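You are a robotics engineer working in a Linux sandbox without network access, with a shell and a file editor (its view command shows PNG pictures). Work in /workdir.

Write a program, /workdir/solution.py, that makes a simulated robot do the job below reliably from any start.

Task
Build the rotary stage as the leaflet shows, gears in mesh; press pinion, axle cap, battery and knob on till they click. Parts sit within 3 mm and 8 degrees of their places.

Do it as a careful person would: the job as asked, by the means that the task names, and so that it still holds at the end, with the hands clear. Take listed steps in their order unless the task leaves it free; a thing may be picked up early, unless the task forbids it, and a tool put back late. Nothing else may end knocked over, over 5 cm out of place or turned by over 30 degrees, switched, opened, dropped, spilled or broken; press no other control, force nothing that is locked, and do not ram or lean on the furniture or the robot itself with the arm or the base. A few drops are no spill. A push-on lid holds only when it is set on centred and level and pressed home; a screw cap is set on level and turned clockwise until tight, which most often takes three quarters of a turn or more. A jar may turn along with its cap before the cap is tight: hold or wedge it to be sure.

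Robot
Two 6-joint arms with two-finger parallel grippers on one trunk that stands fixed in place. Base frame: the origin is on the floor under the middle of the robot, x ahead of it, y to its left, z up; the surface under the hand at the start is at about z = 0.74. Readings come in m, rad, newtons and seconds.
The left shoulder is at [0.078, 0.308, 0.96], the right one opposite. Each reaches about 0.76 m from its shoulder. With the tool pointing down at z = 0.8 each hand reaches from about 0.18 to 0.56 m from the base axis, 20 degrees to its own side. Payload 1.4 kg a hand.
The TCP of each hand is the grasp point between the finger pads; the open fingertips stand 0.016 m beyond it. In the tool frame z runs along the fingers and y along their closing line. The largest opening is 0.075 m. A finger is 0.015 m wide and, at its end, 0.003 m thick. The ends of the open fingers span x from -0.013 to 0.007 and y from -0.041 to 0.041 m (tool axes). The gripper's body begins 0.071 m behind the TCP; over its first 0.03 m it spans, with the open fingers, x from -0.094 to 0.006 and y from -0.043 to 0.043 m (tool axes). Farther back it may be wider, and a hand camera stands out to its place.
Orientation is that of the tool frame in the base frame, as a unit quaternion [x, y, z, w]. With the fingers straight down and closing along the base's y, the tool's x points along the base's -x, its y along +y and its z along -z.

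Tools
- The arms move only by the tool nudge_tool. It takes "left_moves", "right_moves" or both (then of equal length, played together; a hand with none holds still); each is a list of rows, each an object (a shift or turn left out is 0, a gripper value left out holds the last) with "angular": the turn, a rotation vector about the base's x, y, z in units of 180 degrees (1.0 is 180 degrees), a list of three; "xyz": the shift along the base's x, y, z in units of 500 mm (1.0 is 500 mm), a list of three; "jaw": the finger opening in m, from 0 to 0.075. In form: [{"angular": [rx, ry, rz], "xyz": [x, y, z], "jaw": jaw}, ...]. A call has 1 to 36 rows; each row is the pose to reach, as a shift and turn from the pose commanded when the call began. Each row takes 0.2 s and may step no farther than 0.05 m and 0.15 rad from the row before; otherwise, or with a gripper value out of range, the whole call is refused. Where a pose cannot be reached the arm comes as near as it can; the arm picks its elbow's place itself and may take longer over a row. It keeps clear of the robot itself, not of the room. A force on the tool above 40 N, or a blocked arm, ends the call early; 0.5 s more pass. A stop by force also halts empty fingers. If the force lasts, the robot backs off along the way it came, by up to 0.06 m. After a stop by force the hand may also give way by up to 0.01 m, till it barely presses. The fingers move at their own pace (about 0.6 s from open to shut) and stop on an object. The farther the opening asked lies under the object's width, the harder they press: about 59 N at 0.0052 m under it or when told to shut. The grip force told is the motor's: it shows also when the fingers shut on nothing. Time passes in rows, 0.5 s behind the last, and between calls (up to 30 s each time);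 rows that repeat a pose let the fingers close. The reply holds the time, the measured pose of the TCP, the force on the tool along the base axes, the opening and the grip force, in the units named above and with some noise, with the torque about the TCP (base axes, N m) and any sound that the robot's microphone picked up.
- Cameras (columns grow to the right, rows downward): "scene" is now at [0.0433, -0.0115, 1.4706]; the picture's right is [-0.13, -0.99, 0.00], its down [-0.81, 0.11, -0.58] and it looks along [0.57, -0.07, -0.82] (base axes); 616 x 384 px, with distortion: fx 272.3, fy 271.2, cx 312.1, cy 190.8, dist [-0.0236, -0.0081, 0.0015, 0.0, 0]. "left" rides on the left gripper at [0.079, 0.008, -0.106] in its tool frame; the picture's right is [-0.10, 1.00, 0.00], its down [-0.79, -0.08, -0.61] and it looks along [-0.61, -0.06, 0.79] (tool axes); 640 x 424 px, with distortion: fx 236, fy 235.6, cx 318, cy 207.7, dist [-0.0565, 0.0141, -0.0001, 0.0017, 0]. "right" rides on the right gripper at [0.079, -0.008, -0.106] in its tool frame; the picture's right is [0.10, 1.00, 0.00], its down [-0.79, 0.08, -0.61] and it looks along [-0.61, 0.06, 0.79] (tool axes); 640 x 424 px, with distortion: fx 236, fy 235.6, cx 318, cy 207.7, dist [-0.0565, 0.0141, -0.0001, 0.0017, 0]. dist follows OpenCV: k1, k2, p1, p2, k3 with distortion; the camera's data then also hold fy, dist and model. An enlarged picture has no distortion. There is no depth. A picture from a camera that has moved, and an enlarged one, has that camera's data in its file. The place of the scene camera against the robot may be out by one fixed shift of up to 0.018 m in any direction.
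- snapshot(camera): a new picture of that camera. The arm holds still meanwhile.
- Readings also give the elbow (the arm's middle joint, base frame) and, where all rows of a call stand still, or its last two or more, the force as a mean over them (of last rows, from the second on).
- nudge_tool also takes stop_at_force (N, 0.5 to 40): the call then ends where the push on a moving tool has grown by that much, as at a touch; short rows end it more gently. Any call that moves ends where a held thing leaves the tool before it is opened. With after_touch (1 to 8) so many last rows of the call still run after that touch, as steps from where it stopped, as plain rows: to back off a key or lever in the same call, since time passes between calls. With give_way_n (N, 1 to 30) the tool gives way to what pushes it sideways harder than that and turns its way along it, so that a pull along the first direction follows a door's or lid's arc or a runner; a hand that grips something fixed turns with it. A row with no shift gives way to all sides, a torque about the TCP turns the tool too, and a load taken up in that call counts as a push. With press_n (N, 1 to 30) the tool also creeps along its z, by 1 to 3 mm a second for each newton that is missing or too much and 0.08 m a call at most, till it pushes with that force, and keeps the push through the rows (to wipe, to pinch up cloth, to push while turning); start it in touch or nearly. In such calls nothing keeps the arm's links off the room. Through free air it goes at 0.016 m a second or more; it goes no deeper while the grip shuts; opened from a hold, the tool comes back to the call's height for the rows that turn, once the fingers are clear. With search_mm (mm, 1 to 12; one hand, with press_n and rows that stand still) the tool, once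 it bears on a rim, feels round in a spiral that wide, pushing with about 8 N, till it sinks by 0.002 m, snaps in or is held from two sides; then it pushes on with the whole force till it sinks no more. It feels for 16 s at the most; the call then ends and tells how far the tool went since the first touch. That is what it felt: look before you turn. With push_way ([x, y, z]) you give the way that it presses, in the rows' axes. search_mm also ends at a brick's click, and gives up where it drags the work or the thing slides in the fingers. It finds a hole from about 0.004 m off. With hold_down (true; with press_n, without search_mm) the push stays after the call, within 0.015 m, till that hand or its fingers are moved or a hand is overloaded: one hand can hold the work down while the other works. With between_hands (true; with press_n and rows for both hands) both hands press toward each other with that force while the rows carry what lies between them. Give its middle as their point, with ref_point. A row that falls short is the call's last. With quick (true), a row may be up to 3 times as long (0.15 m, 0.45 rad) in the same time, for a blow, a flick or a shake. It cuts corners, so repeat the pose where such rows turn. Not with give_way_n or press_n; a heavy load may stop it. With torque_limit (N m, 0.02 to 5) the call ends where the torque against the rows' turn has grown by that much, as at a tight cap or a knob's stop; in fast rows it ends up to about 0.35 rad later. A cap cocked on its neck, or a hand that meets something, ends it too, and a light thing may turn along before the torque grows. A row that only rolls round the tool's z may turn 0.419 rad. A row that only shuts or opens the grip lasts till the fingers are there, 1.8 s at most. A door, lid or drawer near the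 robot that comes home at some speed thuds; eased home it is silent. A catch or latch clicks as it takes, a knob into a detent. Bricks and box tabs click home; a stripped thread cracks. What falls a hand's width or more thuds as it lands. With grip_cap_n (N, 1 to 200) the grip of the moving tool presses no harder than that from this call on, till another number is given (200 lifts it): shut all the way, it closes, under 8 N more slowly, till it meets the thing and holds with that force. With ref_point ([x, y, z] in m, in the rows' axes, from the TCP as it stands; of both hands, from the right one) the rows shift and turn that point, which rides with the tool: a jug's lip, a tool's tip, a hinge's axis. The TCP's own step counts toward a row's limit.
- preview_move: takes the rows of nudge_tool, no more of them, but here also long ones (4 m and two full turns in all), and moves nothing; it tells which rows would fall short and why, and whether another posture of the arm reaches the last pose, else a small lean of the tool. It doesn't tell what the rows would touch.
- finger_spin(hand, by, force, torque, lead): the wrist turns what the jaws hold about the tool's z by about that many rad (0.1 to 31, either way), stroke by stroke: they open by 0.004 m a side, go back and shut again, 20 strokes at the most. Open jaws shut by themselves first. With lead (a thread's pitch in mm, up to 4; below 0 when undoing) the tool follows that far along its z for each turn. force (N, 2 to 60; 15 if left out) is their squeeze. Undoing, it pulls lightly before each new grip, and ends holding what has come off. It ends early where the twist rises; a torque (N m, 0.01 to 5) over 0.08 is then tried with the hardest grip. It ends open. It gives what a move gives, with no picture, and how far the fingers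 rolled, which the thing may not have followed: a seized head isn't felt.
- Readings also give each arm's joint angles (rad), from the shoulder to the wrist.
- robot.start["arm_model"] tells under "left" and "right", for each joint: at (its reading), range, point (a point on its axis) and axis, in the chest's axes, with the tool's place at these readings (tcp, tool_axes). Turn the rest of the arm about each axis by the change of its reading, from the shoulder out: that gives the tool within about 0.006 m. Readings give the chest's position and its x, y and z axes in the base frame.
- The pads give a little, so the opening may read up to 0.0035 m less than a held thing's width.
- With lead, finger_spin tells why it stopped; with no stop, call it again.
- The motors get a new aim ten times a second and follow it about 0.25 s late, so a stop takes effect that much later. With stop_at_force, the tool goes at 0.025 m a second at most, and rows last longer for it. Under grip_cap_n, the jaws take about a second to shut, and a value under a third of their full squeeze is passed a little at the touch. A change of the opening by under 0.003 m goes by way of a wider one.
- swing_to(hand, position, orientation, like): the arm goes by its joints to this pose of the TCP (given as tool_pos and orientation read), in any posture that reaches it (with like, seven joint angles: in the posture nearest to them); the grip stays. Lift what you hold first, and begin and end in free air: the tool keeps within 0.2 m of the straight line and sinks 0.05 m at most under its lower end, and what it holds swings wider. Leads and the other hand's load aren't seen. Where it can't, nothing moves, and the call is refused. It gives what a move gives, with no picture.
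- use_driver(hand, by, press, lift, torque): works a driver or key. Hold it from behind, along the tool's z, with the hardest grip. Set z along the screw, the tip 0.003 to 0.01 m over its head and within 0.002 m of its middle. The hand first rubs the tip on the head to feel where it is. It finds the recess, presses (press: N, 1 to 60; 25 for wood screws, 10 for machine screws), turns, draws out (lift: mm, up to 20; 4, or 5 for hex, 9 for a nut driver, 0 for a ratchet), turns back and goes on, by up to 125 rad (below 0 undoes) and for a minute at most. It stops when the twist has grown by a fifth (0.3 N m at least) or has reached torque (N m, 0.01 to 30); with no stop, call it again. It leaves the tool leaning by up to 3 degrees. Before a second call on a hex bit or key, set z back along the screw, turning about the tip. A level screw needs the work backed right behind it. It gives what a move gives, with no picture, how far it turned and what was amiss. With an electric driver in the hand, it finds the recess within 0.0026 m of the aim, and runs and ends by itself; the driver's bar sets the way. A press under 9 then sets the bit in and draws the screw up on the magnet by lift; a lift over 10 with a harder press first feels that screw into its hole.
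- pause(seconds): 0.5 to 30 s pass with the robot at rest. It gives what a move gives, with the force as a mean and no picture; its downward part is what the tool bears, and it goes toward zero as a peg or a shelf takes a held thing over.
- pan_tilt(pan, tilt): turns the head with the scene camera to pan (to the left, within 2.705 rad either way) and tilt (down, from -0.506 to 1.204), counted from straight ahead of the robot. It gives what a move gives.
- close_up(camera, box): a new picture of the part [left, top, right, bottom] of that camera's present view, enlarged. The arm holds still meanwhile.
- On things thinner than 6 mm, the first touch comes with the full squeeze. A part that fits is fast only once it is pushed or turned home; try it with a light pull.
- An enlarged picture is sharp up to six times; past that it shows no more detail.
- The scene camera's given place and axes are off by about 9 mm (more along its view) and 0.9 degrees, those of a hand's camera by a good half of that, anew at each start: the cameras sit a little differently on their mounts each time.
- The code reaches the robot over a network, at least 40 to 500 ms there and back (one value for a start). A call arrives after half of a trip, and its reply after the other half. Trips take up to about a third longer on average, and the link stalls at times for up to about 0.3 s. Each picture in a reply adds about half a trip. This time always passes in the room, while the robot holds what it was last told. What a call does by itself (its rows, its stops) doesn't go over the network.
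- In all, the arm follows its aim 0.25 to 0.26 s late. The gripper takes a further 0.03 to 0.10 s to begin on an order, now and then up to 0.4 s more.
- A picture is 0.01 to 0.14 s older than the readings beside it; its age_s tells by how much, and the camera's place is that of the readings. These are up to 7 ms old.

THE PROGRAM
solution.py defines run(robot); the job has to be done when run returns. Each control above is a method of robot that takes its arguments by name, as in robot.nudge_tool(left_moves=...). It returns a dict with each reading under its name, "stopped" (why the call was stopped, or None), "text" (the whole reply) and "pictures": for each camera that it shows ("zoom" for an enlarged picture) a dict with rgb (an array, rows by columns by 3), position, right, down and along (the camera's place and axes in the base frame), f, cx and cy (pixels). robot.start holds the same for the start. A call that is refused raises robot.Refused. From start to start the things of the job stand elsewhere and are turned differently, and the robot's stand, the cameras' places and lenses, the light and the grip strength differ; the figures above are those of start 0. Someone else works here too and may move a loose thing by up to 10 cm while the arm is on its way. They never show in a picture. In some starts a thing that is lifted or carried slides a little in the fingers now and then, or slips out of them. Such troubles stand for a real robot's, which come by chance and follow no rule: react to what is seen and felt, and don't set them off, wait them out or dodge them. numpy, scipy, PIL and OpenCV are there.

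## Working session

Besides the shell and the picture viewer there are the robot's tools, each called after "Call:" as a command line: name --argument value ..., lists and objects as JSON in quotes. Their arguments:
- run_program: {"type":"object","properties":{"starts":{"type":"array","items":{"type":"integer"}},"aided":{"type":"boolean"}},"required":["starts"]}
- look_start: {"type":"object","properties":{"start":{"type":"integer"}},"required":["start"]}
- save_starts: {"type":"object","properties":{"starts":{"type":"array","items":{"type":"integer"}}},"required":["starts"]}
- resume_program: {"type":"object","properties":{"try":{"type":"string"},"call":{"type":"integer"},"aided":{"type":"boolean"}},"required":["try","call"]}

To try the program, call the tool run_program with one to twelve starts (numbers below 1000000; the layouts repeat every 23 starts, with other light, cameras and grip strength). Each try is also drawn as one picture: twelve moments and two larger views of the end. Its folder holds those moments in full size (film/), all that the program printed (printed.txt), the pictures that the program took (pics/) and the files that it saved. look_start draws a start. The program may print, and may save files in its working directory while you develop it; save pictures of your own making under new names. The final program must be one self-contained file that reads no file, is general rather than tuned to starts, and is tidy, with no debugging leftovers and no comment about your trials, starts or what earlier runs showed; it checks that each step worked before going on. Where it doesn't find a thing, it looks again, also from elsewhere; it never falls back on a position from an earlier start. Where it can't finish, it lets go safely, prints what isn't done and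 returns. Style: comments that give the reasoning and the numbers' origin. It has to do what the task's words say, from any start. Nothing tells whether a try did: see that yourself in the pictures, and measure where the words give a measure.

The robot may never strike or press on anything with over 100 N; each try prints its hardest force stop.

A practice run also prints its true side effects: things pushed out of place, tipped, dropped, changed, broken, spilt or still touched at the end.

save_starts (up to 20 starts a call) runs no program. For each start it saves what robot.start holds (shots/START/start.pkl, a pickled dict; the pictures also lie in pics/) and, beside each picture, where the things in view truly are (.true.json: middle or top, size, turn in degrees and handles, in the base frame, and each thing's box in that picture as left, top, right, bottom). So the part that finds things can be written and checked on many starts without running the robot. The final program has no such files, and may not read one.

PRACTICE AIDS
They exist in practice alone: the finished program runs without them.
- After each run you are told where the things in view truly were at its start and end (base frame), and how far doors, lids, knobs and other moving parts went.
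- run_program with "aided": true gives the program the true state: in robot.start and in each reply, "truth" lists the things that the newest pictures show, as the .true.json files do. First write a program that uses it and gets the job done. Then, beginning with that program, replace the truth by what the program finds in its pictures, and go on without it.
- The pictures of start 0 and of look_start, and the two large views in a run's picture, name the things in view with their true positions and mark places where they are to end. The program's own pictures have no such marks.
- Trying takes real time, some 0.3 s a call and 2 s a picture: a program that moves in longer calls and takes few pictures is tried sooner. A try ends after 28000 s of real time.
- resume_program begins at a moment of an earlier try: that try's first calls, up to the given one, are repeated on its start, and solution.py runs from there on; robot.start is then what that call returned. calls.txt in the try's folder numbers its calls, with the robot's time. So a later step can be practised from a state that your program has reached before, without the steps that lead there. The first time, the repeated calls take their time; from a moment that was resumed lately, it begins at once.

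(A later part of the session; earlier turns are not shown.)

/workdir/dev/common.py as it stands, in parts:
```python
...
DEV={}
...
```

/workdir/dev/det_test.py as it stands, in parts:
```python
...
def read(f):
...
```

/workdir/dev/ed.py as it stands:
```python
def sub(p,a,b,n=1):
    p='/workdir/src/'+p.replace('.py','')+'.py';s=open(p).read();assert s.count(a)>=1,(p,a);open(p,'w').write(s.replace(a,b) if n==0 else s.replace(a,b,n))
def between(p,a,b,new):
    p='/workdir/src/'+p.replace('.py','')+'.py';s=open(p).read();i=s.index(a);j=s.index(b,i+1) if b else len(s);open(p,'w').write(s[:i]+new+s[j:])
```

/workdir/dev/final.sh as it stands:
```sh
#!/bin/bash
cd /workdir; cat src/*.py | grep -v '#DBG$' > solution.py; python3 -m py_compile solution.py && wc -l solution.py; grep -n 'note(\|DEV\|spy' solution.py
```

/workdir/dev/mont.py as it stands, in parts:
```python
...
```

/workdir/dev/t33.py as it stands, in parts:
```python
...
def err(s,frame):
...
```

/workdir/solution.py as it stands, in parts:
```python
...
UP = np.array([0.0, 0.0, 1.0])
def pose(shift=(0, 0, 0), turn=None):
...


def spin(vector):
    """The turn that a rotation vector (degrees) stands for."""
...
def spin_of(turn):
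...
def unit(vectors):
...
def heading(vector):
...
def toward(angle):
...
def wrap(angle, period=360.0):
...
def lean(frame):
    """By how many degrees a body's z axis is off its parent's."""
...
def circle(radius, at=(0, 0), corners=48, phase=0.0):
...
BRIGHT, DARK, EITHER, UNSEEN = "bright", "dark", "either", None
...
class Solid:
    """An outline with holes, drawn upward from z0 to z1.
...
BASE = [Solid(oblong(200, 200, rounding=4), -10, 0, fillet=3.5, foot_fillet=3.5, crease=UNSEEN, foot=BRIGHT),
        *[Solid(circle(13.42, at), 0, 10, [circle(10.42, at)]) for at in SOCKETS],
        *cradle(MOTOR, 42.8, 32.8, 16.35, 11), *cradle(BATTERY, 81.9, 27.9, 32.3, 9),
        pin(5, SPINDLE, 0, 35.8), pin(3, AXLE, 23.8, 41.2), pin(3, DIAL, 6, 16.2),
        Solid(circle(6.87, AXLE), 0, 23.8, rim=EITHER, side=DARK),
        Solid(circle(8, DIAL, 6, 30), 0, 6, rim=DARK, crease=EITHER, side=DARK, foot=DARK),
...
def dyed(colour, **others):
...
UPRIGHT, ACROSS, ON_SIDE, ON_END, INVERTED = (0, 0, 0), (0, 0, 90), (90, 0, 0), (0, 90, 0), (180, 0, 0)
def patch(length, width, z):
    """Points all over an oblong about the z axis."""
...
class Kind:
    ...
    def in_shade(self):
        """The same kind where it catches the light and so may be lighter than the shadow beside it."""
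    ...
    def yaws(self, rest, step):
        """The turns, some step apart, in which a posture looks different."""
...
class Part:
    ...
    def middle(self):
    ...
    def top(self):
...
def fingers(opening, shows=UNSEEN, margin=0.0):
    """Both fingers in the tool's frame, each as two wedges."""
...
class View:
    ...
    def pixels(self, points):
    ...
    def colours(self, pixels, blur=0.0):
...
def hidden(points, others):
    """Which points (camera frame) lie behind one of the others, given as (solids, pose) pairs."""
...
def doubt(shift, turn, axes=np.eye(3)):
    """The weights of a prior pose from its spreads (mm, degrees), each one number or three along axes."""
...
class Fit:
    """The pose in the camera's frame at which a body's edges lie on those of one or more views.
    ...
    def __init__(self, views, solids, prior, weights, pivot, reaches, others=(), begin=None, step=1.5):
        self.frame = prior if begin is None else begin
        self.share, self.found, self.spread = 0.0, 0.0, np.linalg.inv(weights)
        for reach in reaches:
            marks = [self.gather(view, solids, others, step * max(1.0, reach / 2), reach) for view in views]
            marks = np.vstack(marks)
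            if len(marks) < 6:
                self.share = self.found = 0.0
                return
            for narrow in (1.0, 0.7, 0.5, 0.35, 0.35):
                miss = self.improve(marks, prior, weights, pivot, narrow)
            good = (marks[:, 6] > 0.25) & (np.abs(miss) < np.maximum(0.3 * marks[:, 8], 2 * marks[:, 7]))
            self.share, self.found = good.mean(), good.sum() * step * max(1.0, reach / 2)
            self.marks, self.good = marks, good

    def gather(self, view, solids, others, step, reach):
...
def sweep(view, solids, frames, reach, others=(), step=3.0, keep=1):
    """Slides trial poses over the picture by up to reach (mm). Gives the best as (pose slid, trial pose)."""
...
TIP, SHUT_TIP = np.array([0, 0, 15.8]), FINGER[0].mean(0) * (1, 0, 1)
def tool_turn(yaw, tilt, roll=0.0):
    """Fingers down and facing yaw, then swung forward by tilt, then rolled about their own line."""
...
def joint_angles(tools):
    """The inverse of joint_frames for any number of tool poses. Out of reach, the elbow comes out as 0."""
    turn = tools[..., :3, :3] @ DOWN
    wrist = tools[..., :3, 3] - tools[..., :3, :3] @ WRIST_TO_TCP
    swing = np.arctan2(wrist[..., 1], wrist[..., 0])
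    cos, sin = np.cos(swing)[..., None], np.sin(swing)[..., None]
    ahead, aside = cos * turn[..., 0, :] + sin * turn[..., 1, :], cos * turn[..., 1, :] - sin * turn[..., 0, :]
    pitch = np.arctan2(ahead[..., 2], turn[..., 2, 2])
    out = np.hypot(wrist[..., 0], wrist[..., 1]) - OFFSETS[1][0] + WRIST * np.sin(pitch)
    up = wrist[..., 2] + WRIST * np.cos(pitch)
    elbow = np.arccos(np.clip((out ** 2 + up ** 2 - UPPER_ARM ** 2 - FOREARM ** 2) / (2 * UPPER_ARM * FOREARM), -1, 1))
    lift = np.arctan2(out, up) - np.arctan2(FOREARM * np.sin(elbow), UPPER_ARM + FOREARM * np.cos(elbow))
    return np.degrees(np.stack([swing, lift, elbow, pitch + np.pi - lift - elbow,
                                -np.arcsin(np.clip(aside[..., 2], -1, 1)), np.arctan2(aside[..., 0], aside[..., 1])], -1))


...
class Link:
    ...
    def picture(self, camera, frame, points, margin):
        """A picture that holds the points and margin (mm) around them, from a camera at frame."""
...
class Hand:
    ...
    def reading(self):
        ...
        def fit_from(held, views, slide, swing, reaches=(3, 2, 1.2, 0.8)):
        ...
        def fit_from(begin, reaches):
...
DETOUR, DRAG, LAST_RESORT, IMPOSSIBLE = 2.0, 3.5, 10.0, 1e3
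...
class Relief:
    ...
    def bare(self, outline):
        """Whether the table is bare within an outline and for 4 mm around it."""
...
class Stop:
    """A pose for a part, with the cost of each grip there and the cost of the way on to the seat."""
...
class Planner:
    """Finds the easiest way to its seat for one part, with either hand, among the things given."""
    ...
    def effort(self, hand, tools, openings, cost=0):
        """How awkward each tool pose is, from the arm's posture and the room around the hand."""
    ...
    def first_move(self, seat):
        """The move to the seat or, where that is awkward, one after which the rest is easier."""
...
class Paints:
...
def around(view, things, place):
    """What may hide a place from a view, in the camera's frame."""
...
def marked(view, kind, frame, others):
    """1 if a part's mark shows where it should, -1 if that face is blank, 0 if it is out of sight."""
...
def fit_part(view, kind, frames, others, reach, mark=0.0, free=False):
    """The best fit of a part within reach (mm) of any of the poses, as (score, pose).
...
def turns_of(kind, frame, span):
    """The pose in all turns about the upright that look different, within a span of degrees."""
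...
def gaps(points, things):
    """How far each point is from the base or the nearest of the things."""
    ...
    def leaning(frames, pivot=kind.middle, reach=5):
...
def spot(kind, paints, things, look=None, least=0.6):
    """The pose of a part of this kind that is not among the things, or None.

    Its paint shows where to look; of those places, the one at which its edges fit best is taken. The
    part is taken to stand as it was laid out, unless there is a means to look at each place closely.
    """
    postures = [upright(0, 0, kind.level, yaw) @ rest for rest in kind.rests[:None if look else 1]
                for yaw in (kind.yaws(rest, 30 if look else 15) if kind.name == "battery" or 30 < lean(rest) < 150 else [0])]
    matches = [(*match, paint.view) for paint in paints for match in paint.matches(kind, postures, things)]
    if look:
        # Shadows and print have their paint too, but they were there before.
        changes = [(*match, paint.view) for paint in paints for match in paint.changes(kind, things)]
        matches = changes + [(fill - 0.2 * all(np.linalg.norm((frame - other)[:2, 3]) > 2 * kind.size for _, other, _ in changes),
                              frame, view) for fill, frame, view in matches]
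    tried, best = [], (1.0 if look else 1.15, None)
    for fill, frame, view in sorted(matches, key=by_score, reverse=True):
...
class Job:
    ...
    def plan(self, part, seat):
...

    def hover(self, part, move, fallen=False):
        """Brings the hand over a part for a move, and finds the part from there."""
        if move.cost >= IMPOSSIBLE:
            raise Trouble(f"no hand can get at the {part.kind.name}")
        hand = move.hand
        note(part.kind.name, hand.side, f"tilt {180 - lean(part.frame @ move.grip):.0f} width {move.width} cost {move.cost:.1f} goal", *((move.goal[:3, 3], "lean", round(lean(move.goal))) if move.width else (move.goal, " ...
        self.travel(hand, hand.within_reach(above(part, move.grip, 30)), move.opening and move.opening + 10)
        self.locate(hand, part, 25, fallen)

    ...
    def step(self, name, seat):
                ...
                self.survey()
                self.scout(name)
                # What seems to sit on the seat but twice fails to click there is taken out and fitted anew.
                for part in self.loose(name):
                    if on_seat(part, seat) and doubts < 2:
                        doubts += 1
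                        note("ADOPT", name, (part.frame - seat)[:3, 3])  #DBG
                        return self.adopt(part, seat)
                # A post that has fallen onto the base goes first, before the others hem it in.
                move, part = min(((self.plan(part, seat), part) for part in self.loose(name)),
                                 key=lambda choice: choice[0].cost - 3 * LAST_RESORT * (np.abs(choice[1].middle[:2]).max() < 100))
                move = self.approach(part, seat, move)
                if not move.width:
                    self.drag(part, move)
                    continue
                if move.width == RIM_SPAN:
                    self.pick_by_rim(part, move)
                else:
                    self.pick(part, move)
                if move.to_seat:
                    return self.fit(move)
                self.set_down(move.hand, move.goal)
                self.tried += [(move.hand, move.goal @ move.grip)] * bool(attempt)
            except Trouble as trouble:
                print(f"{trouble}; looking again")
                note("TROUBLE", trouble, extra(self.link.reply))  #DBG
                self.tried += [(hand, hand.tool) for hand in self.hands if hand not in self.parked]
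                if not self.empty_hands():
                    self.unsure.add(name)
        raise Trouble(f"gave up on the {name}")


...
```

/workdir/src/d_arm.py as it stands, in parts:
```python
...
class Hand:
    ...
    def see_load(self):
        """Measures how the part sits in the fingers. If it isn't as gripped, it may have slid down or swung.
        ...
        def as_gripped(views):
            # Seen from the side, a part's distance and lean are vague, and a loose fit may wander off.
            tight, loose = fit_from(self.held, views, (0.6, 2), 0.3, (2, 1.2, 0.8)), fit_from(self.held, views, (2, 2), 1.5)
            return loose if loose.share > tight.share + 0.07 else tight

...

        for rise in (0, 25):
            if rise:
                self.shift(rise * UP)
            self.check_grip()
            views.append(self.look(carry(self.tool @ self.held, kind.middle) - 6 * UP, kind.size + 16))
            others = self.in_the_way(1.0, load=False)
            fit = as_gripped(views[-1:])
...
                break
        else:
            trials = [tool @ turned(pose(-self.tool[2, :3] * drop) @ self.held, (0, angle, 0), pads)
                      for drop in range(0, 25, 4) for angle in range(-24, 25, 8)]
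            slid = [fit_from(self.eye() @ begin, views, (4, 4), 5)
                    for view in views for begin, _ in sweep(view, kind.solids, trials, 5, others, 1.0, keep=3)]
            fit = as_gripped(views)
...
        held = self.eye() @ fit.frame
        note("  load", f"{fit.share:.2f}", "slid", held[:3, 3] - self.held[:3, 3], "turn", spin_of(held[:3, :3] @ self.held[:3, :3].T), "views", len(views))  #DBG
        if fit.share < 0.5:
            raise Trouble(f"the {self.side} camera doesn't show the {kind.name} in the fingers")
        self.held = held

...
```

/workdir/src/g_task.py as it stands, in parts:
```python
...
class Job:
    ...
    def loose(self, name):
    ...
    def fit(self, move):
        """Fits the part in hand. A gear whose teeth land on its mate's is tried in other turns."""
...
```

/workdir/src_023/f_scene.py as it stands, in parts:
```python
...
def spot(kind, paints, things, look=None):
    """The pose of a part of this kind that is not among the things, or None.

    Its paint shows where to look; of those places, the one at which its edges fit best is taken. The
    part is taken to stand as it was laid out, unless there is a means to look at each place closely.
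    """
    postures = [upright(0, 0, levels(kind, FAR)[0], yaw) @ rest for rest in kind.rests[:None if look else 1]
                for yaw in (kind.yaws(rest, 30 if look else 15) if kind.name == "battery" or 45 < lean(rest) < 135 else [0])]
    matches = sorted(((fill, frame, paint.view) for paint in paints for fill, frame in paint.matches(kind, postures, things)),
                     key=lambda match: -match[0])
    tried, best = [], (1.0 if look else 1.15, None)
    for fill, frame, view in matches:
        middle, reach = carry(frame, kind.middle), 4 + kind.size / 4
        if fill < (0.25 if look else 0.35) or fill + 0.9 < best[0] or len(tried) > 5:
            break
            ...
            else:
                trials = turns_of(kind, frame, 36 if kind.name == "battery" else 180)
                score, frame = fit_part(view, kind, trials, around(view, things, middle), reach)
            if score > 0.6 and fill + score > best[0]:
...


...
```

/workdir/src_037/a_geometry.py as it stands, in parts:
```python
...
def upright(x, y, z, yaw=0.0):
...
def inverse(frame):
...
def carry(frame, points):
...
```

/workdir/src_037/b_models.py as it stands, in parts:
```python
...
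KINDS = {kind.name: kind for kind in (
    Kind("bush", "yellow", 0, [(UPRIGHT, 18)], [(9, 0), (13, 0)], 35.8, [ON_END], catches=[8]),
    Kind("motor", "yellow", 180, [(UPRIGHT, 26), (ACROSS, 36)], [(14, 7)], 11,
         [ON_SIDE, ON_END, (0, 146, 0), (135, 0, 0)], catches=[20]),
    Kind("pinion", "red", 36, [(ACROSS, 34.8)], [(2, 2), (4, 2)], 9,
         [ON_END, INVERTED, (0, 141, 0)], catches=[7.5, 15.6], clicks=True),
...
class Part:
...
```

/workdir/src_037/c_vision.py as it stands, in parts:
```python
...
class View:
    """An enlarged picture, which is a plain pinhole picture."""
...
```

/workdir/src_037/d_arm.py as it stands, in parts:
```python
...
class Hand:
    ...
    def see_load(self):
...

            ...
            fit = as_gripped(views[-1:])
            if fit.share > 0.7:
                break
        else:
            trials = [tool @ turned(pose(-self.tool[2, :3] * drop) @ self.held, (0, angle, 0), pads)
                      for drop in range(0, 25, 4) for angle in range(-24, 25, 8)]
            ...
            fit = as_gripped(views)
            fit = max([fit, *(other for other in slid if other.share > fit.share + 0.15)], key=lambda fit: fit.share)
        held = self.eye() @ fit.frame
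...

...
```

```bash
cd /workdir/dev && cat > /tmp/e.py <<'E'
from ed import *
sub('d_arm','''            return loose if loose.share > tight.share + 0.07 else tight

''','''            return loose if loose.share > tight.share + 0.07 else tight

        def stayed(fit):
            # Gripping moves a part by under 3 mm. A fit that went farther may have taken one edge for another.
            return np.linalg.norm(carry(fit.frame, kind.middle) - carry(tool @ self.held, kind.middle)) < 3

''')
sub('d_arm','''            if fit.share > 0.7:
                break
        else:
            trials = [tool @ turned''','''            if fit.share > 0.7 and stayed(fit):
                break
        else:
            trials = [tool @ turned''')
sub('d_arm','''other.share > fit.share + 0.15)], key''','''other.share > fit.share + 0.15 * stayed(fit))], key''')
E
python3 - < /tmp/e.py; python3 t32.py 29; cat > t44.py <<'E'
"""offline see_load on one logged picture (used for both views)"""
from t33 import *
import common
class H(Hand):
    def __init__(s,d):
        s.d=d;s.part=Part(KINDS[d['kind']],np.eye(4));s.held=d['eye']@d['prior'];s.side='x';s.n=0
    def eye(s,state=None): return s.d['eye']
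    tool=property(lambda s:s.d['cam']@inverse(s.d['eye']))
    opening=property(lambda s:s.d['opening'])
    def check_grip(s): pass
    def shift(s,*a): pass
    def look(s,*a):
        s.n+=1;v=View(s.d['pic']);v.camera=s.d['cam'];return v
two=0
for d in D:
    h=H(d)
    try: h.see_load()
    except Trouble as t: print(d['run'],d['n'],t);continue
    if h.n>1: two+=1;print(d['run'],d['n'],d['kind'],'old',err(d,d['fit']).round(1),'new',err(d,inverse(d['eye'])@h.held).round(1))
print(len(D),two)
E
time python3 t44.py
```

```text
305
035_start78 415 gear old [-0.   0.   0.8 -7.3] new [-0.2 -0.1  0.4 -0.1]
037_start73 436 cap old [ 1.1  0.1 -0.8 -3.2] new [-1.8  0.1  0.1  0.3]
037_start76 648 battery old [ 0.1 -0.4  0.6 -2.5] new [-0.4 -0.3  0.3 -0.6]
037_start83 345 cap old [ 2.7 -0.4 -0.7 -3.4] new [ 3.2 -0.4 -0.8 14.6]
038_start39 44 bush old [-1.6  0.3  7.4 -0.8] new [ 1.5  0.1 -0.8  0.9]
038_start39 393 cap old [ 0.1 -0.2  0.9  0.5] new [-0.3 -0.2  0.5  0.9]
305 6
real	0m42.837s
user	0m41.108s
sys	0m1.578s
```

```bash
cd /workdir/dev && cat > /tmp/e.py <<'E'
from ed import *
sub('d_arm','''            fit = as_gripped(views)
            fit = max([fit, *(other for other in slid if other.share > fit.share + 0.15 * stayed(fit))], key=lambda fit: fit.share)
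''','''            fit = as_gripped(views)
            to_beat = fit.share + (0.15 if stayed(fit) else 0.05)
            fit = max([fit, *(other for other in slid if other.share > to_beat)], key=lambda fit: fit.share)
''')
E
python3 - < /tmp/e.py; python3 t44.py; timeout 500 python3 plan_test.py 2>&1 | tail -30 | cut -c1-200
```

```text
035_start78 415 gear old [-0.   0.   0.8 -7.3] new [-0.2 -0.1  0.4 -0.1]
037_start73 436 cap old [ 1.1  0.1 -0.8 -3.2] new [-1.8  0.1  0.1  0.3]
037_start76 648 battery old [ 0.1 -0.4  0.6 -2.5] new [-0.4 -0.3  0.3 -0.6]
037_start83 345 cap old [ 2.7 -0.4 -0.7 -3.4] new [-0.7 -0.4  0.  -1.7]
038_start39 44 bush old [-1.6  0.3  7.4 -0.8] new [ 1.5  0.1 -0.8  0.9]
038_start39 393 cap old [ 0.1 -0.2  0.9  0.5] new [-0.3 -0.2  0.5  0.9]
305 6
```

```bash
cd /workdir/dev && cat > /tmp/e.py <<'E'
from ed import *
p='/workdir/src/a_geometry.py';s=open(p).read()
if not s.startswith('"""'):
    open(p,'w').write('''"""Builds the rotary stage, part by part in the leaflet's order.

Each part has a model of its edges, which is fitted to the pictures. The arms' readings are some
millimetres and degrees off, while the seats leave about half a millimetre. So everything is measured
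against the stage's base, which shows in the same pictures as the parts.

For each step the head finds all loose parts anew, and a planner chooses hand and grip; a part that is
out of reach or has toppled is first pushed nearer or set upright. The hand's camera steers the fingers
to the part, measures how it sits in them, and lines it up over its seat. The part is then lowered by
feel, pressed till it clicks if it has a catch, let go, and checked on its seat in one more picture.
When anything goes wrong, what is held is put down and the step begins again with a new look.
"""

'''+s)
sub('c_vision','            self.marks, self.good = marks, good\n','            self.marks, self.good = marks, good  #DBG\n')
sub('g_task','''            except Trouble as trouble:
                print(f"{trouble}; looking again")''','''            except (Trouble, ValueError, IndexError) as trouble:  # the last two where a picture shows no edges at all
                print(f"{trouble}; looking again")''')
E
python3 - < /tmp/e.py; cd ..; dev/final.sh; awk 'length>120' solution.py | wc -l; awk 'length>130' solution.py | wc -l; python3 - <<'E'
import ast,re,collections
src=open('/workdir/solution.py').read();t=ast.parse(src)
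names=set()
for n in ast.walk(t):
    if isinstance(n,(ast.FunctionDef,ast.ClassDef)): names.add(n.name)
    if isinstance(n,ast.Name) and isinstance(n.ctx,ast.Store): names.add(n.id)
    if isinstance(n,ast.Attribute) and isinstance(n.ctx,ast.Store): names.add(n.attr)
    if isinstance(n,ast.arg): names.add(n.arg)
loads=collections.Counter()
for n in ast.walk(t):
    if isinstance(n,ast.Name) and isinstance(n.ctx,ast.Load): loads[n.id]+=1
    if isinstance(n,ast.Attribute) and isinstance(n.ctx,ast.Load): loads[n.attr]+=1
print('never read:',sorted(x for x in names if not loads[x]))
for f in ast.walk(t):
    if isinstance(f,ast.FunctionDef):
        st={n.id for n in ast.walk(f) if isinstance(n,ast.Name) and isinstance(n.ctx,ast.Store)}|{a.arg for a in f.args.args}
        ld={n.id for n in ast.walk(f) if isinstance(n,ast.Name) and isinstance(n.ctx,ast.Load)}
        u=st-ld-{'_','self'}
        if u: print(f.name,u)
E
awk 'length>120 {print FILENAME": "FNR": "length}' src/*.py | wc -l
```

```text
2070 solution.py
42
6
never read: ['_', '__init__']
49
```

```bash
cd /workdir && awk 'length>120 && !/#DBG$/ {print FILENAME":"FNR":"length": "$0}' src/*.py | sed 's#src/##'
```

```text
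b_models.py:47:128:     "bush": [Solid(circle(8.95), 0, 23.85, [circle(5.5)], 0.3, 0.3, **dyed("yellow", crease=EITHER, side=EITHER, bore=EITHER))],
b_models.py:51:129:     "pinion": [gear(10, 11.58, 17.4, "red", [circle(2.8)]), Solid(circle(7.27), 9.5, 17.6, fillet=0.5, rim=EITHER, side=EITHER)],
b_models.py:62:121:                 *[Solid(oblong(9.4, 1.8, (77.9, 0)) @ spin(UP * angle)[:2, :2], 7.9, 8) for angle in range(0, 360, 30)]],
b_models.py:71:123:     return np.array(list(itertools.product(np.linspace(-length, length, 25) / 2, np.linspace(-width, width, 11) / 2, [z])))
b_models.py:134:121:     Kind("knob", "orange", 0, [(UPRIGHT, 21)], [(4, 0)], 10.2, [ON_END, INVERTED], patch(9, 9, 0), [8, 15], clicks=True),
c_vision.py:93:125:         offset = offsets[best] + stride * np.clip(0.5 * (after - before) / np.maximum(2 * top - before - after, 1e-3), -1, 1)
d_arm.py:45:122:                                 -np.arcsin(np.clip(aside[..., 2], -1, 1)), np.arctan2(aside[..., 0], aside[..., 1])], -1))
d_arm.py:183:128:         gone = np.linalg.norm(self.reading[:3, 3] - before[:3, 3]) + 3 * np.linalg.norm(spin_of(inverse(before) @ self.reading))
d_arm.py:285:122:         view, prior, solids = self.look(carry(self.tool, TIP), 62), inverse(self.given_mount), fingers(self.opening, DARK)
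d_arm.py:287:123:         fit = max((Fit([view], solids, prior, doubt(6, 0.1), carry(prior, TIP), (3, 2, 1, 0.7, 0.5), begin=begin, step=0.5)
d_arm.py:313:124:             tight, loose = fit_from(self.held, views, (0.6, 2), 0.3, (2, 1.2, 0.8)), fit_from(self.held, views, (2, 2), 1.5)
d_arm.py:370:125:             fits = [fit_from(begin, (10, 6, 4, 3, 1.5, 0.8)) for begin, _ in sweep(view, solids, trials, 35, others, keep=5)]
e_plan.py:122:123:             grips += [(pose(place, spin(turn) @ tool_turn(0, tilt + quarter)) @ pose((1.5, 0, 2 - TIP[2])), width, dislike)
e_plan.py:142:123:             cost += np.where((bend + rise == 0) | (bend > 150) | (slack < 3), IMPOSSIBLE, LAST_RESORT * (bend < least_bend)
e_plan.py:160:130:         return Stop(frame, np.array([self.effort(hand, tools, self.widths[:, None] + room, cost) for hand in self.hands]), onward)
e_plan.py:176:131:             if all(math.dist(spot, other) > 55 for other in spots) and self.relief.bare(circle(min(kind.size + 19, 90), spot, 12)):
e_plan.py:189:123:             return np.array([pose(carry(self.frame, UP * self.kind.catches[0]) - turn @ SHUT_TIP, turn) for turn in turns])
e_plan.py:208:123:         turns = [tool_turn(heading(outward) + yaw, tilt, roll) for yaw in (0, 25, -25) for tilt in (30, 38, 45, 52, 58, 64)
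f_scene.py:34:121:         self.masks = {name: (np.abs(wrap(hue - (low + high) / 2)) < (high - low) / 2) * np.clip(depth / 0.15 - 1.5, 0, 1)
f_scene.py:44:121:             ratio = np.log((cv2.GaussianBlur(view.rgb, (0, 0), 1) + 10) / (cv2.GaussianBlur(before.rgb, (0, 0), 1) + 10))
f_scene.py:45:133:             self.changed = cv2.morphologyEx(np.clip(np.abs(ratio - np.median(ratio)).max(-1) / 0.06 - 1, 0, 1), cv2.MORPH_CLOSE, gap)
f_scene.py:92:128:                 painted, counted = (cv2.matchTemplate(np.pad(image, reach)[box], shape, cv2.TM_CCORR) for image in (mask, free))
f_scene.py:114:121:     if abs(unit(local[:3, 3]) @ local[:3, 2]) < 0.25 or hidden(points, [(kind.solids[:1], local), *others]).mean() > 0.3:
f_scene.py:117:121:     light, plane = view.colours(view.pixels(points)[None], 0.7)[0].max(-1), np.c_[kind.mark[:, :2], np.ones(len(points))]
f_scene.py:132:123:     weights = doubt((30, 30, height), (tilt, tilt, yaw if kind.period or 5 < lean(frames[0]) < 175 else 0.1), back[:3, :3])
f_scene.py:136:138:     trials = [back @ pose(unit(away * (1, 1, 0)) * reach * k / (count + 1)) @ frame for frame in frames for k in range(-count, count + 1)]
f_scene.py:140:129:         middle = view.likeliest(carry(view.camera @ slid, kind.middle), was, np.r_[[reach / (count + 1)] * 2, view.height_doubt])
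f_scene.py:145:121:             results.append((fit.share + (mark and fit.share > 0.65 and mark * marked(view, kind, frame, others)), frame))
f_scene.py:177:138:     score, found = fit_part(view, kind, turns_of(kind, frame, 36 if kind.name == "battery" else 180), around(view, things, middle), reach)
f_scene.py:185:130:     one that lies flat, and that over one that leans. In a tie, the pose given holds, or the one with the top up. A part can't lie
f_scene.py:214:127:     askew = [leaning([found]) for _, found in sorted(results, key=by_score)[-2:] if gaps(carry(found, skin), things).min() < 5]
f_scene.py:223:133:             results += [(score + 0.1 * (score > 0.7 and np.linalg.norm((found - seat)[:2, 3]) < 3), found), leaning([seat], -5 * UP)]
f_scene.py:241:125:                 for yaw in (kind.yaws(rest, 30 if look else 15) if kind.name == "battery" or 30 < lean(rest) < 150 else [0])]
f_scene.py:246:130:         matches = changes + [(fill - 0.2 * all(np.linalg.norm((frame - other)[:2, 3]) > 2 * kind.size for _, other, _ in changes),
f_scene.py:316:125:                     begin, _ = sweep(view, BASE, [prior @ upright(0, 0, 0, yaw) for yaw in (-4, -2, 0, 2, 4)], 15, others)[0]
g_task.py:54:124:         return max(*(solid.z1 for solid in BASE), *(part.top for part in self.parts if part is not hand.part)) + 20 - lowest
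g_task.py:143:127:                 score, found = max((score + 0.05, found), fit_part(view, kind.in_shade(), trials, others, reach), key=by_score)
g_task.py:160:125:             move, part.frame = min(((Planner(self.hands, part.kind, frame, things, self.tried, room).first_move(seat), frame)
g_task.py:236:137:         hand.move(*(pose(rise * UP + out * toward(heading(goal[:3, 2]))) @ goal for rise, out in ((35, 6), (hand.dangle, 20))), stride=8)
g_task.py:428:125:                 fit = max((Fit([view], kind.solids, prior, weights, prior[:3, 3], (2.5, 1.5, 0.8), others, back @ begin, 1.0)
g_task.py:429:122:                            for begin in turns_of(kind, other.frame, 36 * (kind.period < 180))), key=lambda fit: fit.share)
g_task.py:495:130:                                  key=lambda choice: choice[0].cost - 3 * LAST_RESORT * (np.abs(choice[1].middle[:2]).max() < 100))
```

```bash
cd /workdir && rm -rf src_038 && cp -r src src_038 && cd dev && cat > /tmp/e.py <<'E'
from ed import *
def W(f,a,b): sub(f,a,b)
W('b_models','''[circle(5.5)], 0.3, 0.3, **dyed("yellow", crease''','''[circle(5.5)], 0.3, 0.3,
                   **dyed("yellow", crease''')
W('b_models','''"red", [circle(2.8)]), Solid(''','''"red", [circle(2.8)]),
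               Solid(''')
W('b_models','''[:2, :2], 7.9, 8) for angle in range(0, 360, 30)]],''','''[:2, :2], 7.9, 8)
                  for angle in range(0, 360, 30)]],''')
W('b_models','''    return np.array(list(itertools.product(np.linspace(-length, length, 25) / 2, np.linspace(-width, width, 11) / 2, [z])))''',
'''    return np.array([(x / 2, y / 2, z) for x in np.linspace(-length, length, 25) for y in np.linspace(-width, width, 11)])''') if 0 else 0
W('b_models','''    return np.array(list(itertools.product(np.linspace(-length, length, 25) / 2, np.linspace(-width, width, 11) / 2, [z])))''',
'''    along, across = np.linspace(-length, length, 25) / 2, np.linspace(-width, width, 11) / 2
    return np.array(list(itertools.product(along, across, [z])))''')
W('b_models','''10.2, [ON_END, INVERTED], patch(9, 9, 0), [8, 15]''','''10.2, [ON_END, INVERTED],
         patch(9, 9, 0), [8, 15]''')
W('c_vision','''        offset = offsets[best] + stride * np.clip(0.5 * (after - before) / np.maximum(2 * top - before - after, 1e-3), -1, 1)
        return offset, (merit''','''        vertex = np.clip(0.5 * (after - before) / np.maximum(2 * top - before - after, 1e-3), -1, 1)
        return offsets[best] + stride * vertex, (merit''')
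W('d_arm','''    return np.degrees(np.stack([swing, lift, elbow, pitch + np.pi - lift - elbow,
                                -np.arcsin(np.clip(aside[..., 2], -1, 1)), np.arctan2(aside[..., 0], aside[..., 1])], -1))''',
'''    yaw, roll = -np.arcsin(np.clip(aside[..., 2], -1, 1)), np.arctan2(aside[..., 0], aside[..., 1])
    return np.degrees(np.stack([swing, lift, elbow, pitch + np.pi - lift - elbow, yaw, roll], -1))''')
W('d_arm','''        gone = np.linalg.norm(self.reading[:3, 3] - before[:3, 3]) + 3 * np.linalg.norm(spin_of(inverse(before) @ self.reading))''',
'''        change = inverse(before) @ self.reading
        gone = np.linalg.norm(change[:3, 3]) + 3 * np.linalg.norm(spin_of(change))''')
W('d_arm','''        view, prior, solids = self.look(carry(self.tool, TIP), 62), inverse(self.given_mount), fingers(self.opening, DARK)
''','''        view = self.look(carry(self.tool, TIP), 62)
        prior, solids = inverse(self.given_mount), fingers(self.opening, DARK)
''')
W('d_arm','''(3, 2, 1, 0.7, 0.5), begin=begin, step=0.5)''','''(3, 2, 1, 0.7, 0.5), (), begin, 0.5)''')
W('d_arm','''            tight, loose = fit_from(self.held, views, (0.6, 2), 0.3, (2, 1.2, 0.8)), fit_from(self.held, views, (2, 2), 1.5)
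''','''            tight = fit_from(self.held, views, (0.6, 2), 0.3, (2, 1.2, 0.8))
            loose = fit_from(self.held, views, (2, 2), 1.5)
''')
W('d_arm','''(10, 6, 4, 3, 1.5, 0.8)) for begin''','''(10, 6, 4, 3, 1.5, 0.8))
                    for begin''')
W('e_plan','''            grips += [(pose(place, spin(turn) @ tool_turn(0, tilt + quarter)) @ pose((1.5, 0, 2 - TIP[2])), width, dislike)
''','''            pads = pose((1.5, 0, 2 - TIP[2]))
            grips += [(pose(place, spin(turn) @ tool_turn(0, tilt + quarter)) @ pads, width, dislike)
''')
W('e_plan','''            cost += np.where((bend + rise == 0) | (bend > 150) | (slack < 3), IMPOSSIBLE, LAST_RESORT * (bend < least_bend)
                             + (np.maximum(0, 45 - bend) / 17) ** 3 / 2 + (np.maximum(0, 14 - slack) / 8) ** 2 / 2)''',
'''            strain = (np.maximum(0, 45 - bend) / 17) ** 3 / 2 + (np.maximum(0, 14 - slack) / 8) ** 2 / 2
            cost += np.where((bend + rise == 0) | (bend > 150) | (slack < 3), IMPOSSIBLE,
                             LAST_RESORT * (bend < least_bend) + strain)''')
W('e_plan','''        return Stop(frame, np.array([self.effort(hand, tools, self.widths[:, None] + room, cost) for hand in self.hands]), onward)''',
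'''        costs = [self.effort(hand, tools, self.widths[:, None] + room, cost) for hand in self.hands]
        return Stop(frame, np.array(costs), onward)''')
W('e_plan','''            if all(math.dist(spot, other) > 55 for other in spots) and self.relief.bare(circle(min(kind.size + 19, 90), spot, 12)):''',
'''            apart = all(math.dist(spot, other) > 55 for other in spots)
            if apart and self.relief.bare(circle(min(kind.size + 19, 90), spot, 12)):''')
W('e_plan','''            return np.array([pose(carry(self.frame, UP * self.kind.catches[0]) - turn @ SHUT_TIP, turn) for turn in turns])''',
'''            bore = carry(self.frame, UP * self.kind.catches[0])
            return np.array([pose(bore - turn @ SHUT_TIP, turn) for turn in turns])''')
W('e_plan','''for yaw in (0, 25, -25) for tilt in (30, 38, 45, 52, 58, 64)
                 for roll''','''for yaw in (0, 25, -25)
                 for tilt in (30, 38, 45, 52, 58, 64) for roll''')
W('f_scene','''        self.masks = {name: (np.abs(wrap(hue - (low + high) / 2)) < (high - low) / 2) * np.clip(depth / 0.15 - 1.5, 0, 1)
''','''        vivid = np.clip(depth / 0.15 - 1.5, 0, 1)
        self.masks = {name: (np.abs(wrap(hue - (low + high) / 2)) < (high - low) / 2) * vivid
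''')
W('f_scene','''            ratio = np.log((cv2.GaussianBlur(view.rgb, (0, 0), 1) + 10) / (cv2.GaussianBlur(before.rgb, (0, 0), 1) + 10))
            self.changed = cv2.morphologyEx(np.clip(np.abs(ratio - np.median(ratio)).max(-1) / 0.06 - 1, 0, 1), cv2.MORPH_CLOSE, gap)''',
'''            now, then = (cv2.GaussianBlur(each.rgb, (0, 0), 1) + 10 for each in (view, before))
            ratio = np.log(now / then)
            changed = np.clip(np.abs(ratio - np.median(ratio)).max(-1) / 0.06 - 1, 0, 1)
            self.changed = cv2.morphologyEx(changed, cv2.MORPH_CLOSE, gap)''')
W('f_scene','''shape, cv2.TM_CCORR) for image''','''shape, cv2.TM_CCORR)
                                    for image''')
W('f_scene','''    if abs(unit(local[:3, 3]) @ local[:3, 2]) < 0.25 or hidden(''','''    edge_on = abs(unit(local[:3, 3]) @ local[:3, 2]) < 0.25
    if edge_on or hidden(''')
W('f_scene','''    light, plane = view.colours(view.pixels(points)[None], 0.7)[0].max(-1), np.c_[kind.mark[:, :2], np.ones(len(points))]
''','''    light = view.colours(view.pixels(points)[None], 0.7)[0].max(-1)
    plane = np.c_[kind.mark[:, :2], np.ones(len(points))]
''')
W('f_scene','''    weights = doubt((30, 30, height), (tilt, tilt, yaw if kind.period or 5 < lean(frames[0]) < 175 else 0.1), back[:3, :3])
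''','''    turn_shows = kind.period or 5 < lean(frames[0]) < 175
    weights = doubt((30, 30, height), (tilt, tilt, yaw if turn_shows else 0.1), back[:3, :3])
''')
W('f_scene','''    trials = [back @ pose(unit(away * (1, 1, 0)) * reach * k / (count + 1)) @ frame for frame in frames for k in range(-count, count + 1)]
''','''    gap = reach / (count + 1)
    trials = [back @ pose(unit(away * (1, 1, 0)) * gap * k) @ frame
              for frame in frames for k in range(-count, count + 1)]
''')
W('f_scene','''was, np.r_[[reach / (count + 1)] * 2, view.height_doubt])''','''was, np.r_[gap, gap, view.height_doubt])''')
W('f_scene','''            results.append((fit.share + (mark and fit.share > 0.65 and mark * marked(view, kind, frame, others)), frame))''',
'''            bonus = mark * marked(view, kind, frame, others) if mark and fit.share > 0.65 else 0
            results.append((fit.share + bonus, frame))''')
W('f_scene','''    score, found = fit_part(view, kind, turns_of(kind, frame, 36 if kind.name == "battery" else 180), around(view, things, middle), reach)''',
'''    trials = turns_of(kind, frame, 36 if kind.name == "battery" else 180)
    score, found = fit_part(view, kind, trials, around(view, things, middle), reach)''')
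W('f_scene','''    one that lies flat, and that over one that leans. In a tie, the pose given holds, or the one with the top up. A part can't lie
    within another thing, nor lean where there is nothing to lean on.''','''    one that lies flat, and that over one that leans. In a tie, the pose given holds, or the one with the
    top up. A part can't lie within another thing, nor lean where there is nothing to lean on.''')
W('f_scene','''key=by_score)[-2:] if gaps(''','''key=by_score)[-2:]
             if gaps(''')
W('f_scene','''            results += [(score + 0.1 * (score > 0.7 and np.linalg.norm((found - seat)[:2, 3]) < 3), found), leaning([seat], -5 * UP)]''',
'''            seated = score > 0.7 and np.linalg.norm((found - seat)[:2, 3]) < 3
            results += [(score + 0.1 * seated, found), leaning([seat], -5 * UP)]''')
W('f_scene','''    postures = [upright(0, 0, kind.level, yaw) @ rest for rest in kind.rests[:None if look else 1]
                for yaw in (kind.yaws(rest, 30 if look else 15) if kind.name == "battery" or 30 < lean(rest) < 150 else [0])]''',
'''    rests, step = (kind.rests, 30) if look else (kind.rests[:1], 15)
    postures = [upright(0, 0, kind.level, yaw) @ rest for rest in rests
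                for yaw in (kind.yaws(rest, step) if kind.name == "battery" or 30 < lean(rest) < 150 else [0])]''')
W('f_scene','''        matches = changes + [(fill - 0.2 * all(np.linalg.norm((frame - other)[:2, 3]) > 2 * kind.size for _, other, _ in changes),
                              frame, view) for fill, frame, view in matches]''',
'''
        def unchanged(frame):
            return all(np.linalg.norm((frame - other)[:2, 3]) > 2 * kind.size for _, other, _ in changes)

        matches = changes + [(fill - 0.2 * unchanged(frame), frame, view) for fill, frame, view in matches]''')
W('f_scene','''                    begin, _ = sweep(view, BASE, [prior @ upright(0, 0, 0, yaw) for yaw in (-4, -2, 0, 2, 4)], 15, others)[0]''',
'''                    trials = [prior @ upright(0, 0, 0, yaw) for yaw in (-4, -2, 0, 2, 4)]
                    begin, _ = sweep(view, BASE, trials, 15, others)[0]''')
W('g_task','''        return max(*(solid.z1 for solid in BASE), *(part.top for part in self.parts if part is not hand.part)) + 20 - lowest''',
'''        tops = [solid.z1 for solid in BASE] + [part.top for part in self.parts if part is not hand.part]
        return max(tops) + 20 - lowest''')
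W('g_task','''                score, found = max((score + 0.05, found), fit_part(view, kind.in_shade(), trials, others, reach), key=by_score)''',
'''                shaded = fit_part(view, kind.in_shade(), trials, others, reach)
                score, found = max((score + 0.05, found), shaded, key=by_score)''')
W('g_task','''            move, part.frame = min(((Planner(self.hands, part.kind, frame, things, self.tried, room).first_move(seat), frame)
                                    for frame in part.readings), key=lambda choice: choice[0].cost)''',
'''            choices = [(Planner(self.hands, part.kind, frame, things, self.tried, room).first_move(seat), frame)
                       for frame in part.readings]
            move, part.frame = min(choices, key=lambda choice: choice[0].cost)''')
W('g_task','''        hand.move(*(pose(rise * UP + out * toward(heading(goal[:3, 2]))) @ goal for rise, out in ((35, 6), (hand.dangle, 20))), stride=8)''',
'''        inward = toward(heading(goal[:3, 2]))
        hand.move(*(pose(rise * UP + far * inward) @ goal for rise, far in ((35, 6), (hand.dangle, 20))), stride=8)''')
W('g_task','''                fit = max((Fit([view], kind.solids, prior, weights, prior[:3, 3], (2.5, 1.5, 0.8), others, back @ begin, 1.0)
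                           for begin in turns_of(kind, other.frame, 36 * (kind.period < 180))), key=lambda fit: fit.share)''',
'''                fits = [Fit([view], kind.solids, prior, weights, prior[:3, 3], (2.5, 1.5, 0.8), others, back @ begin, 1)
                        for begin in turns_of(kind, other.frame, 36 * (kind.period < 180))]
                fit = max(fits, key=lambda fit: fit.share)''')
W('g_task','''                # A post that has fallen onto the base goes first, before the others hem it in.
                move, part = min(((self.plan(part, seat), part) for part in self.loose(name)),
                                 key=lambda choice: choice[0].cost - 3 * LAST_RESORT * (np.abs(choice[1].middle[:2]).max() < 100))
''','''                move, part = self.choose(name, seat)
''')
W('g_task','''    def hover(self, part, move, fallen=False):''','''    def choose(self, name, seat):
        """The easiest part of a kind, with its move. A post on the base goes first, before the others hem it in."""
        def urgency(choice):
            move, part = choice
            return 3 * LAST_RESORT * (np.abs(part.middle[:2]).max() < 100) - move.cost

        return max(((self.plan(part, seat), part) for part in self.loose(name)), key=urgency)

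    def hover(self, part, move, fallen=False):''')
E
python3 - < /tmp/e.py; cd ..; dev/final.sh; awk 'length>120 {print FNR": "length": "$0}' solution.py; python3 -m pyflakes solution.py 2>&1 | head -3; python3 -m pycodestyle --max-line-length=120 solution.py 2>&1 | head
```

```text
2113 solution.py
python3.13: No module named pyflakes
python3.13: No module named pycodestyle
```

```bash
cd /workdir && python3 - <<'E'
import symtable,builtins
src=open('solution.py').read();top=symtable.symtable(src,'s','exec');g={s.get_name() for s in top.get_symbols() if s.is_assigned() or s.is_imported() or s.is_namespace()}
def walk(t):
    for s in t.get_symbols():
        if s.is_global() and s.is_referenced() and s.get_name() not in g and not hasattr(builtins,s.get_name()): print('undefined',t.get_name(),s.get_name())
    for c in t.get_children(): walk(c)
walk(top);print('checked')
E
cd dev; (python3 t44.py | tail -3) & python3 t43.py 037_start80:1114:platter | cut -c1-200; wait; cat plan_test.py | head -40
```

```text
undefined top self
checked
== 037_start80 1094 1118
 look [-112.8   35.5   12. ]
   postures [(0.3, 2), (0.01, 2), (0.0, 3), (-0.01, 1), (0.23, 14), (0.86, 20), (0.84, 160)]
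FOUND (array([-115.5,   39.3,   16.3]), 20) 18s
038_start39 44 bush old [-1.6  0.3  7.4 -0.8] new [ 1.5  0.1 -0.8  0.9]
038_start39 393 cap old [ 0.1 -0.2  0.9  0.5] new [-0.3 -0.2  0.5  0.9]
305 6
from common import *
import time
NAMES={'roller post':'post','brass bush':'bush','gear motor':'motor','yellow idler gear':'idler','blue drive gear':'gear','stage platter':'platter','red pinion':'pinion','axle cap':'cap','stage battery':'battery','speed knob':'knob'}
class R: pass
def world(s):
    r=R();r.start=pickle.load(open(f'../shots/{s}/start.pkl','rb'));T=json.load(open(f'../shots/{s}/pics/000_scene.true.json'))['things']
    b=[t for t in T if t['name']=='stage base'][0];W=inverse(upright(b['centre'][0]*1e3,b['centre'][1]*1e3,752,b['yaw']))
    link=Link(r);hands=[Hand(link,s) for s in SHOULDERS]
    for h in hands: h.stand(W)
    parts=[Part(KINDS[NAMES[t['name']]],W@upright(t['centre'][0]*1e3,t['centre'][1]*1e3,760 if 'platter' in t['name'] else 740,t['yaw'])) for t in T if t['name'] in NAMES]
    return hands,parts,W
if __name__=='__main__':
  for s in map(int,sys.argv[1:]):
    hands,parts,W=world(s);out=[];t0=time.time()
    for name,seat in STEPS:
        c=[p for p in parts if p.kind.name==name and not p.seated]
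        if not c: out.append(name+' ?');continue
        p=c[0];things=[(BASE,np.eye(4)),(DECK,W)]+[(q.kind.solids,q.frame) for q in parts if q is not p]
        txt=name
        for k in range(5):
            m=Planner(hands,p.kind,p.frame,things,[],PICK_ROOM).first_move(seat)
            if m.cost>=IMPOSSIBLE: txt+=' XXX';p.frame=seat;break
            t=p.frame@m.grip;e=m.hand.angles_for(t)[2];g=m.goal if m.width else pose(m.goal)@p.frame;e2=m.hand.angles_for(g@m.grip)[2]
            txt+=f' {m.hand.side[0]}{180-lean(t):.0f}:{min(m.cost,99):.1f}'+(f'(e{e:.0f},{e2:.0f})' if min(e,e2)<28 else '')+('' if m.width else f'DRAG{np.linalg.norm(m.goal):.0f}');p.frame=g
            if m.to_seat: break
        p.seated=True
        if k or m.cost>2.5: out.append(txt)
    print(s,f'{time.time()-t0:.0f}s',' | '.join(out))
```

```bash
cd /workdir/dev && ls ../shots | wc -l; (timeout 560 python3 plan_test.py $(seq 0 11) > /tmp/p1.txt 2>&1 &) ; timeout 560 python3 plan_test.py $(seq 12 22) > /tmp/p2.txt 2>&1; sleep 15; cat /tmp/p1.txt /tmp/p2.txt | cut -c1-200
```

```text
23
0 1s platter l58:5.0 l33:0.7
1 1s 
2 2s battery r38:5.6DRAG125 r0:0.0
3 2s battery r38:6.1DRAG50 r46:1.5
4 1s 
5 2s battery r52:6.9DRAG155 r27:0.5
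6 1s 
7 1s 
8 2s motor l27:3.9 l27:0.5
9 1s 
10 1s platter l58:5.6 l46:1.4
11 1s 
12 2s idler r46:3.0 | gear r52:6.7DRAG80 r42:1.2
13 2s pinion r50:4.2
14 1s 
15 2s battery l30:4.4DRAG50 l0:0.0
16 2s idler l42:5.1(e21,78)
17 1s 
18 1s idler r46:2.7 | post r50:2.6
19 1s 
20 1s 
21 7s pinion r52:99.0(e19,28)DRAG35 l45:11.7(e24,45)DRAG80 l50:3.9 | gear r53:5.8(e21,60) | battery r30:4.8DRAG35 r27:0.6
22 1s 
```

```bash
cd /workdir && dev/final.sh && cp solution.py dev/clean_039.py
```

```text
2113 solution.py
```

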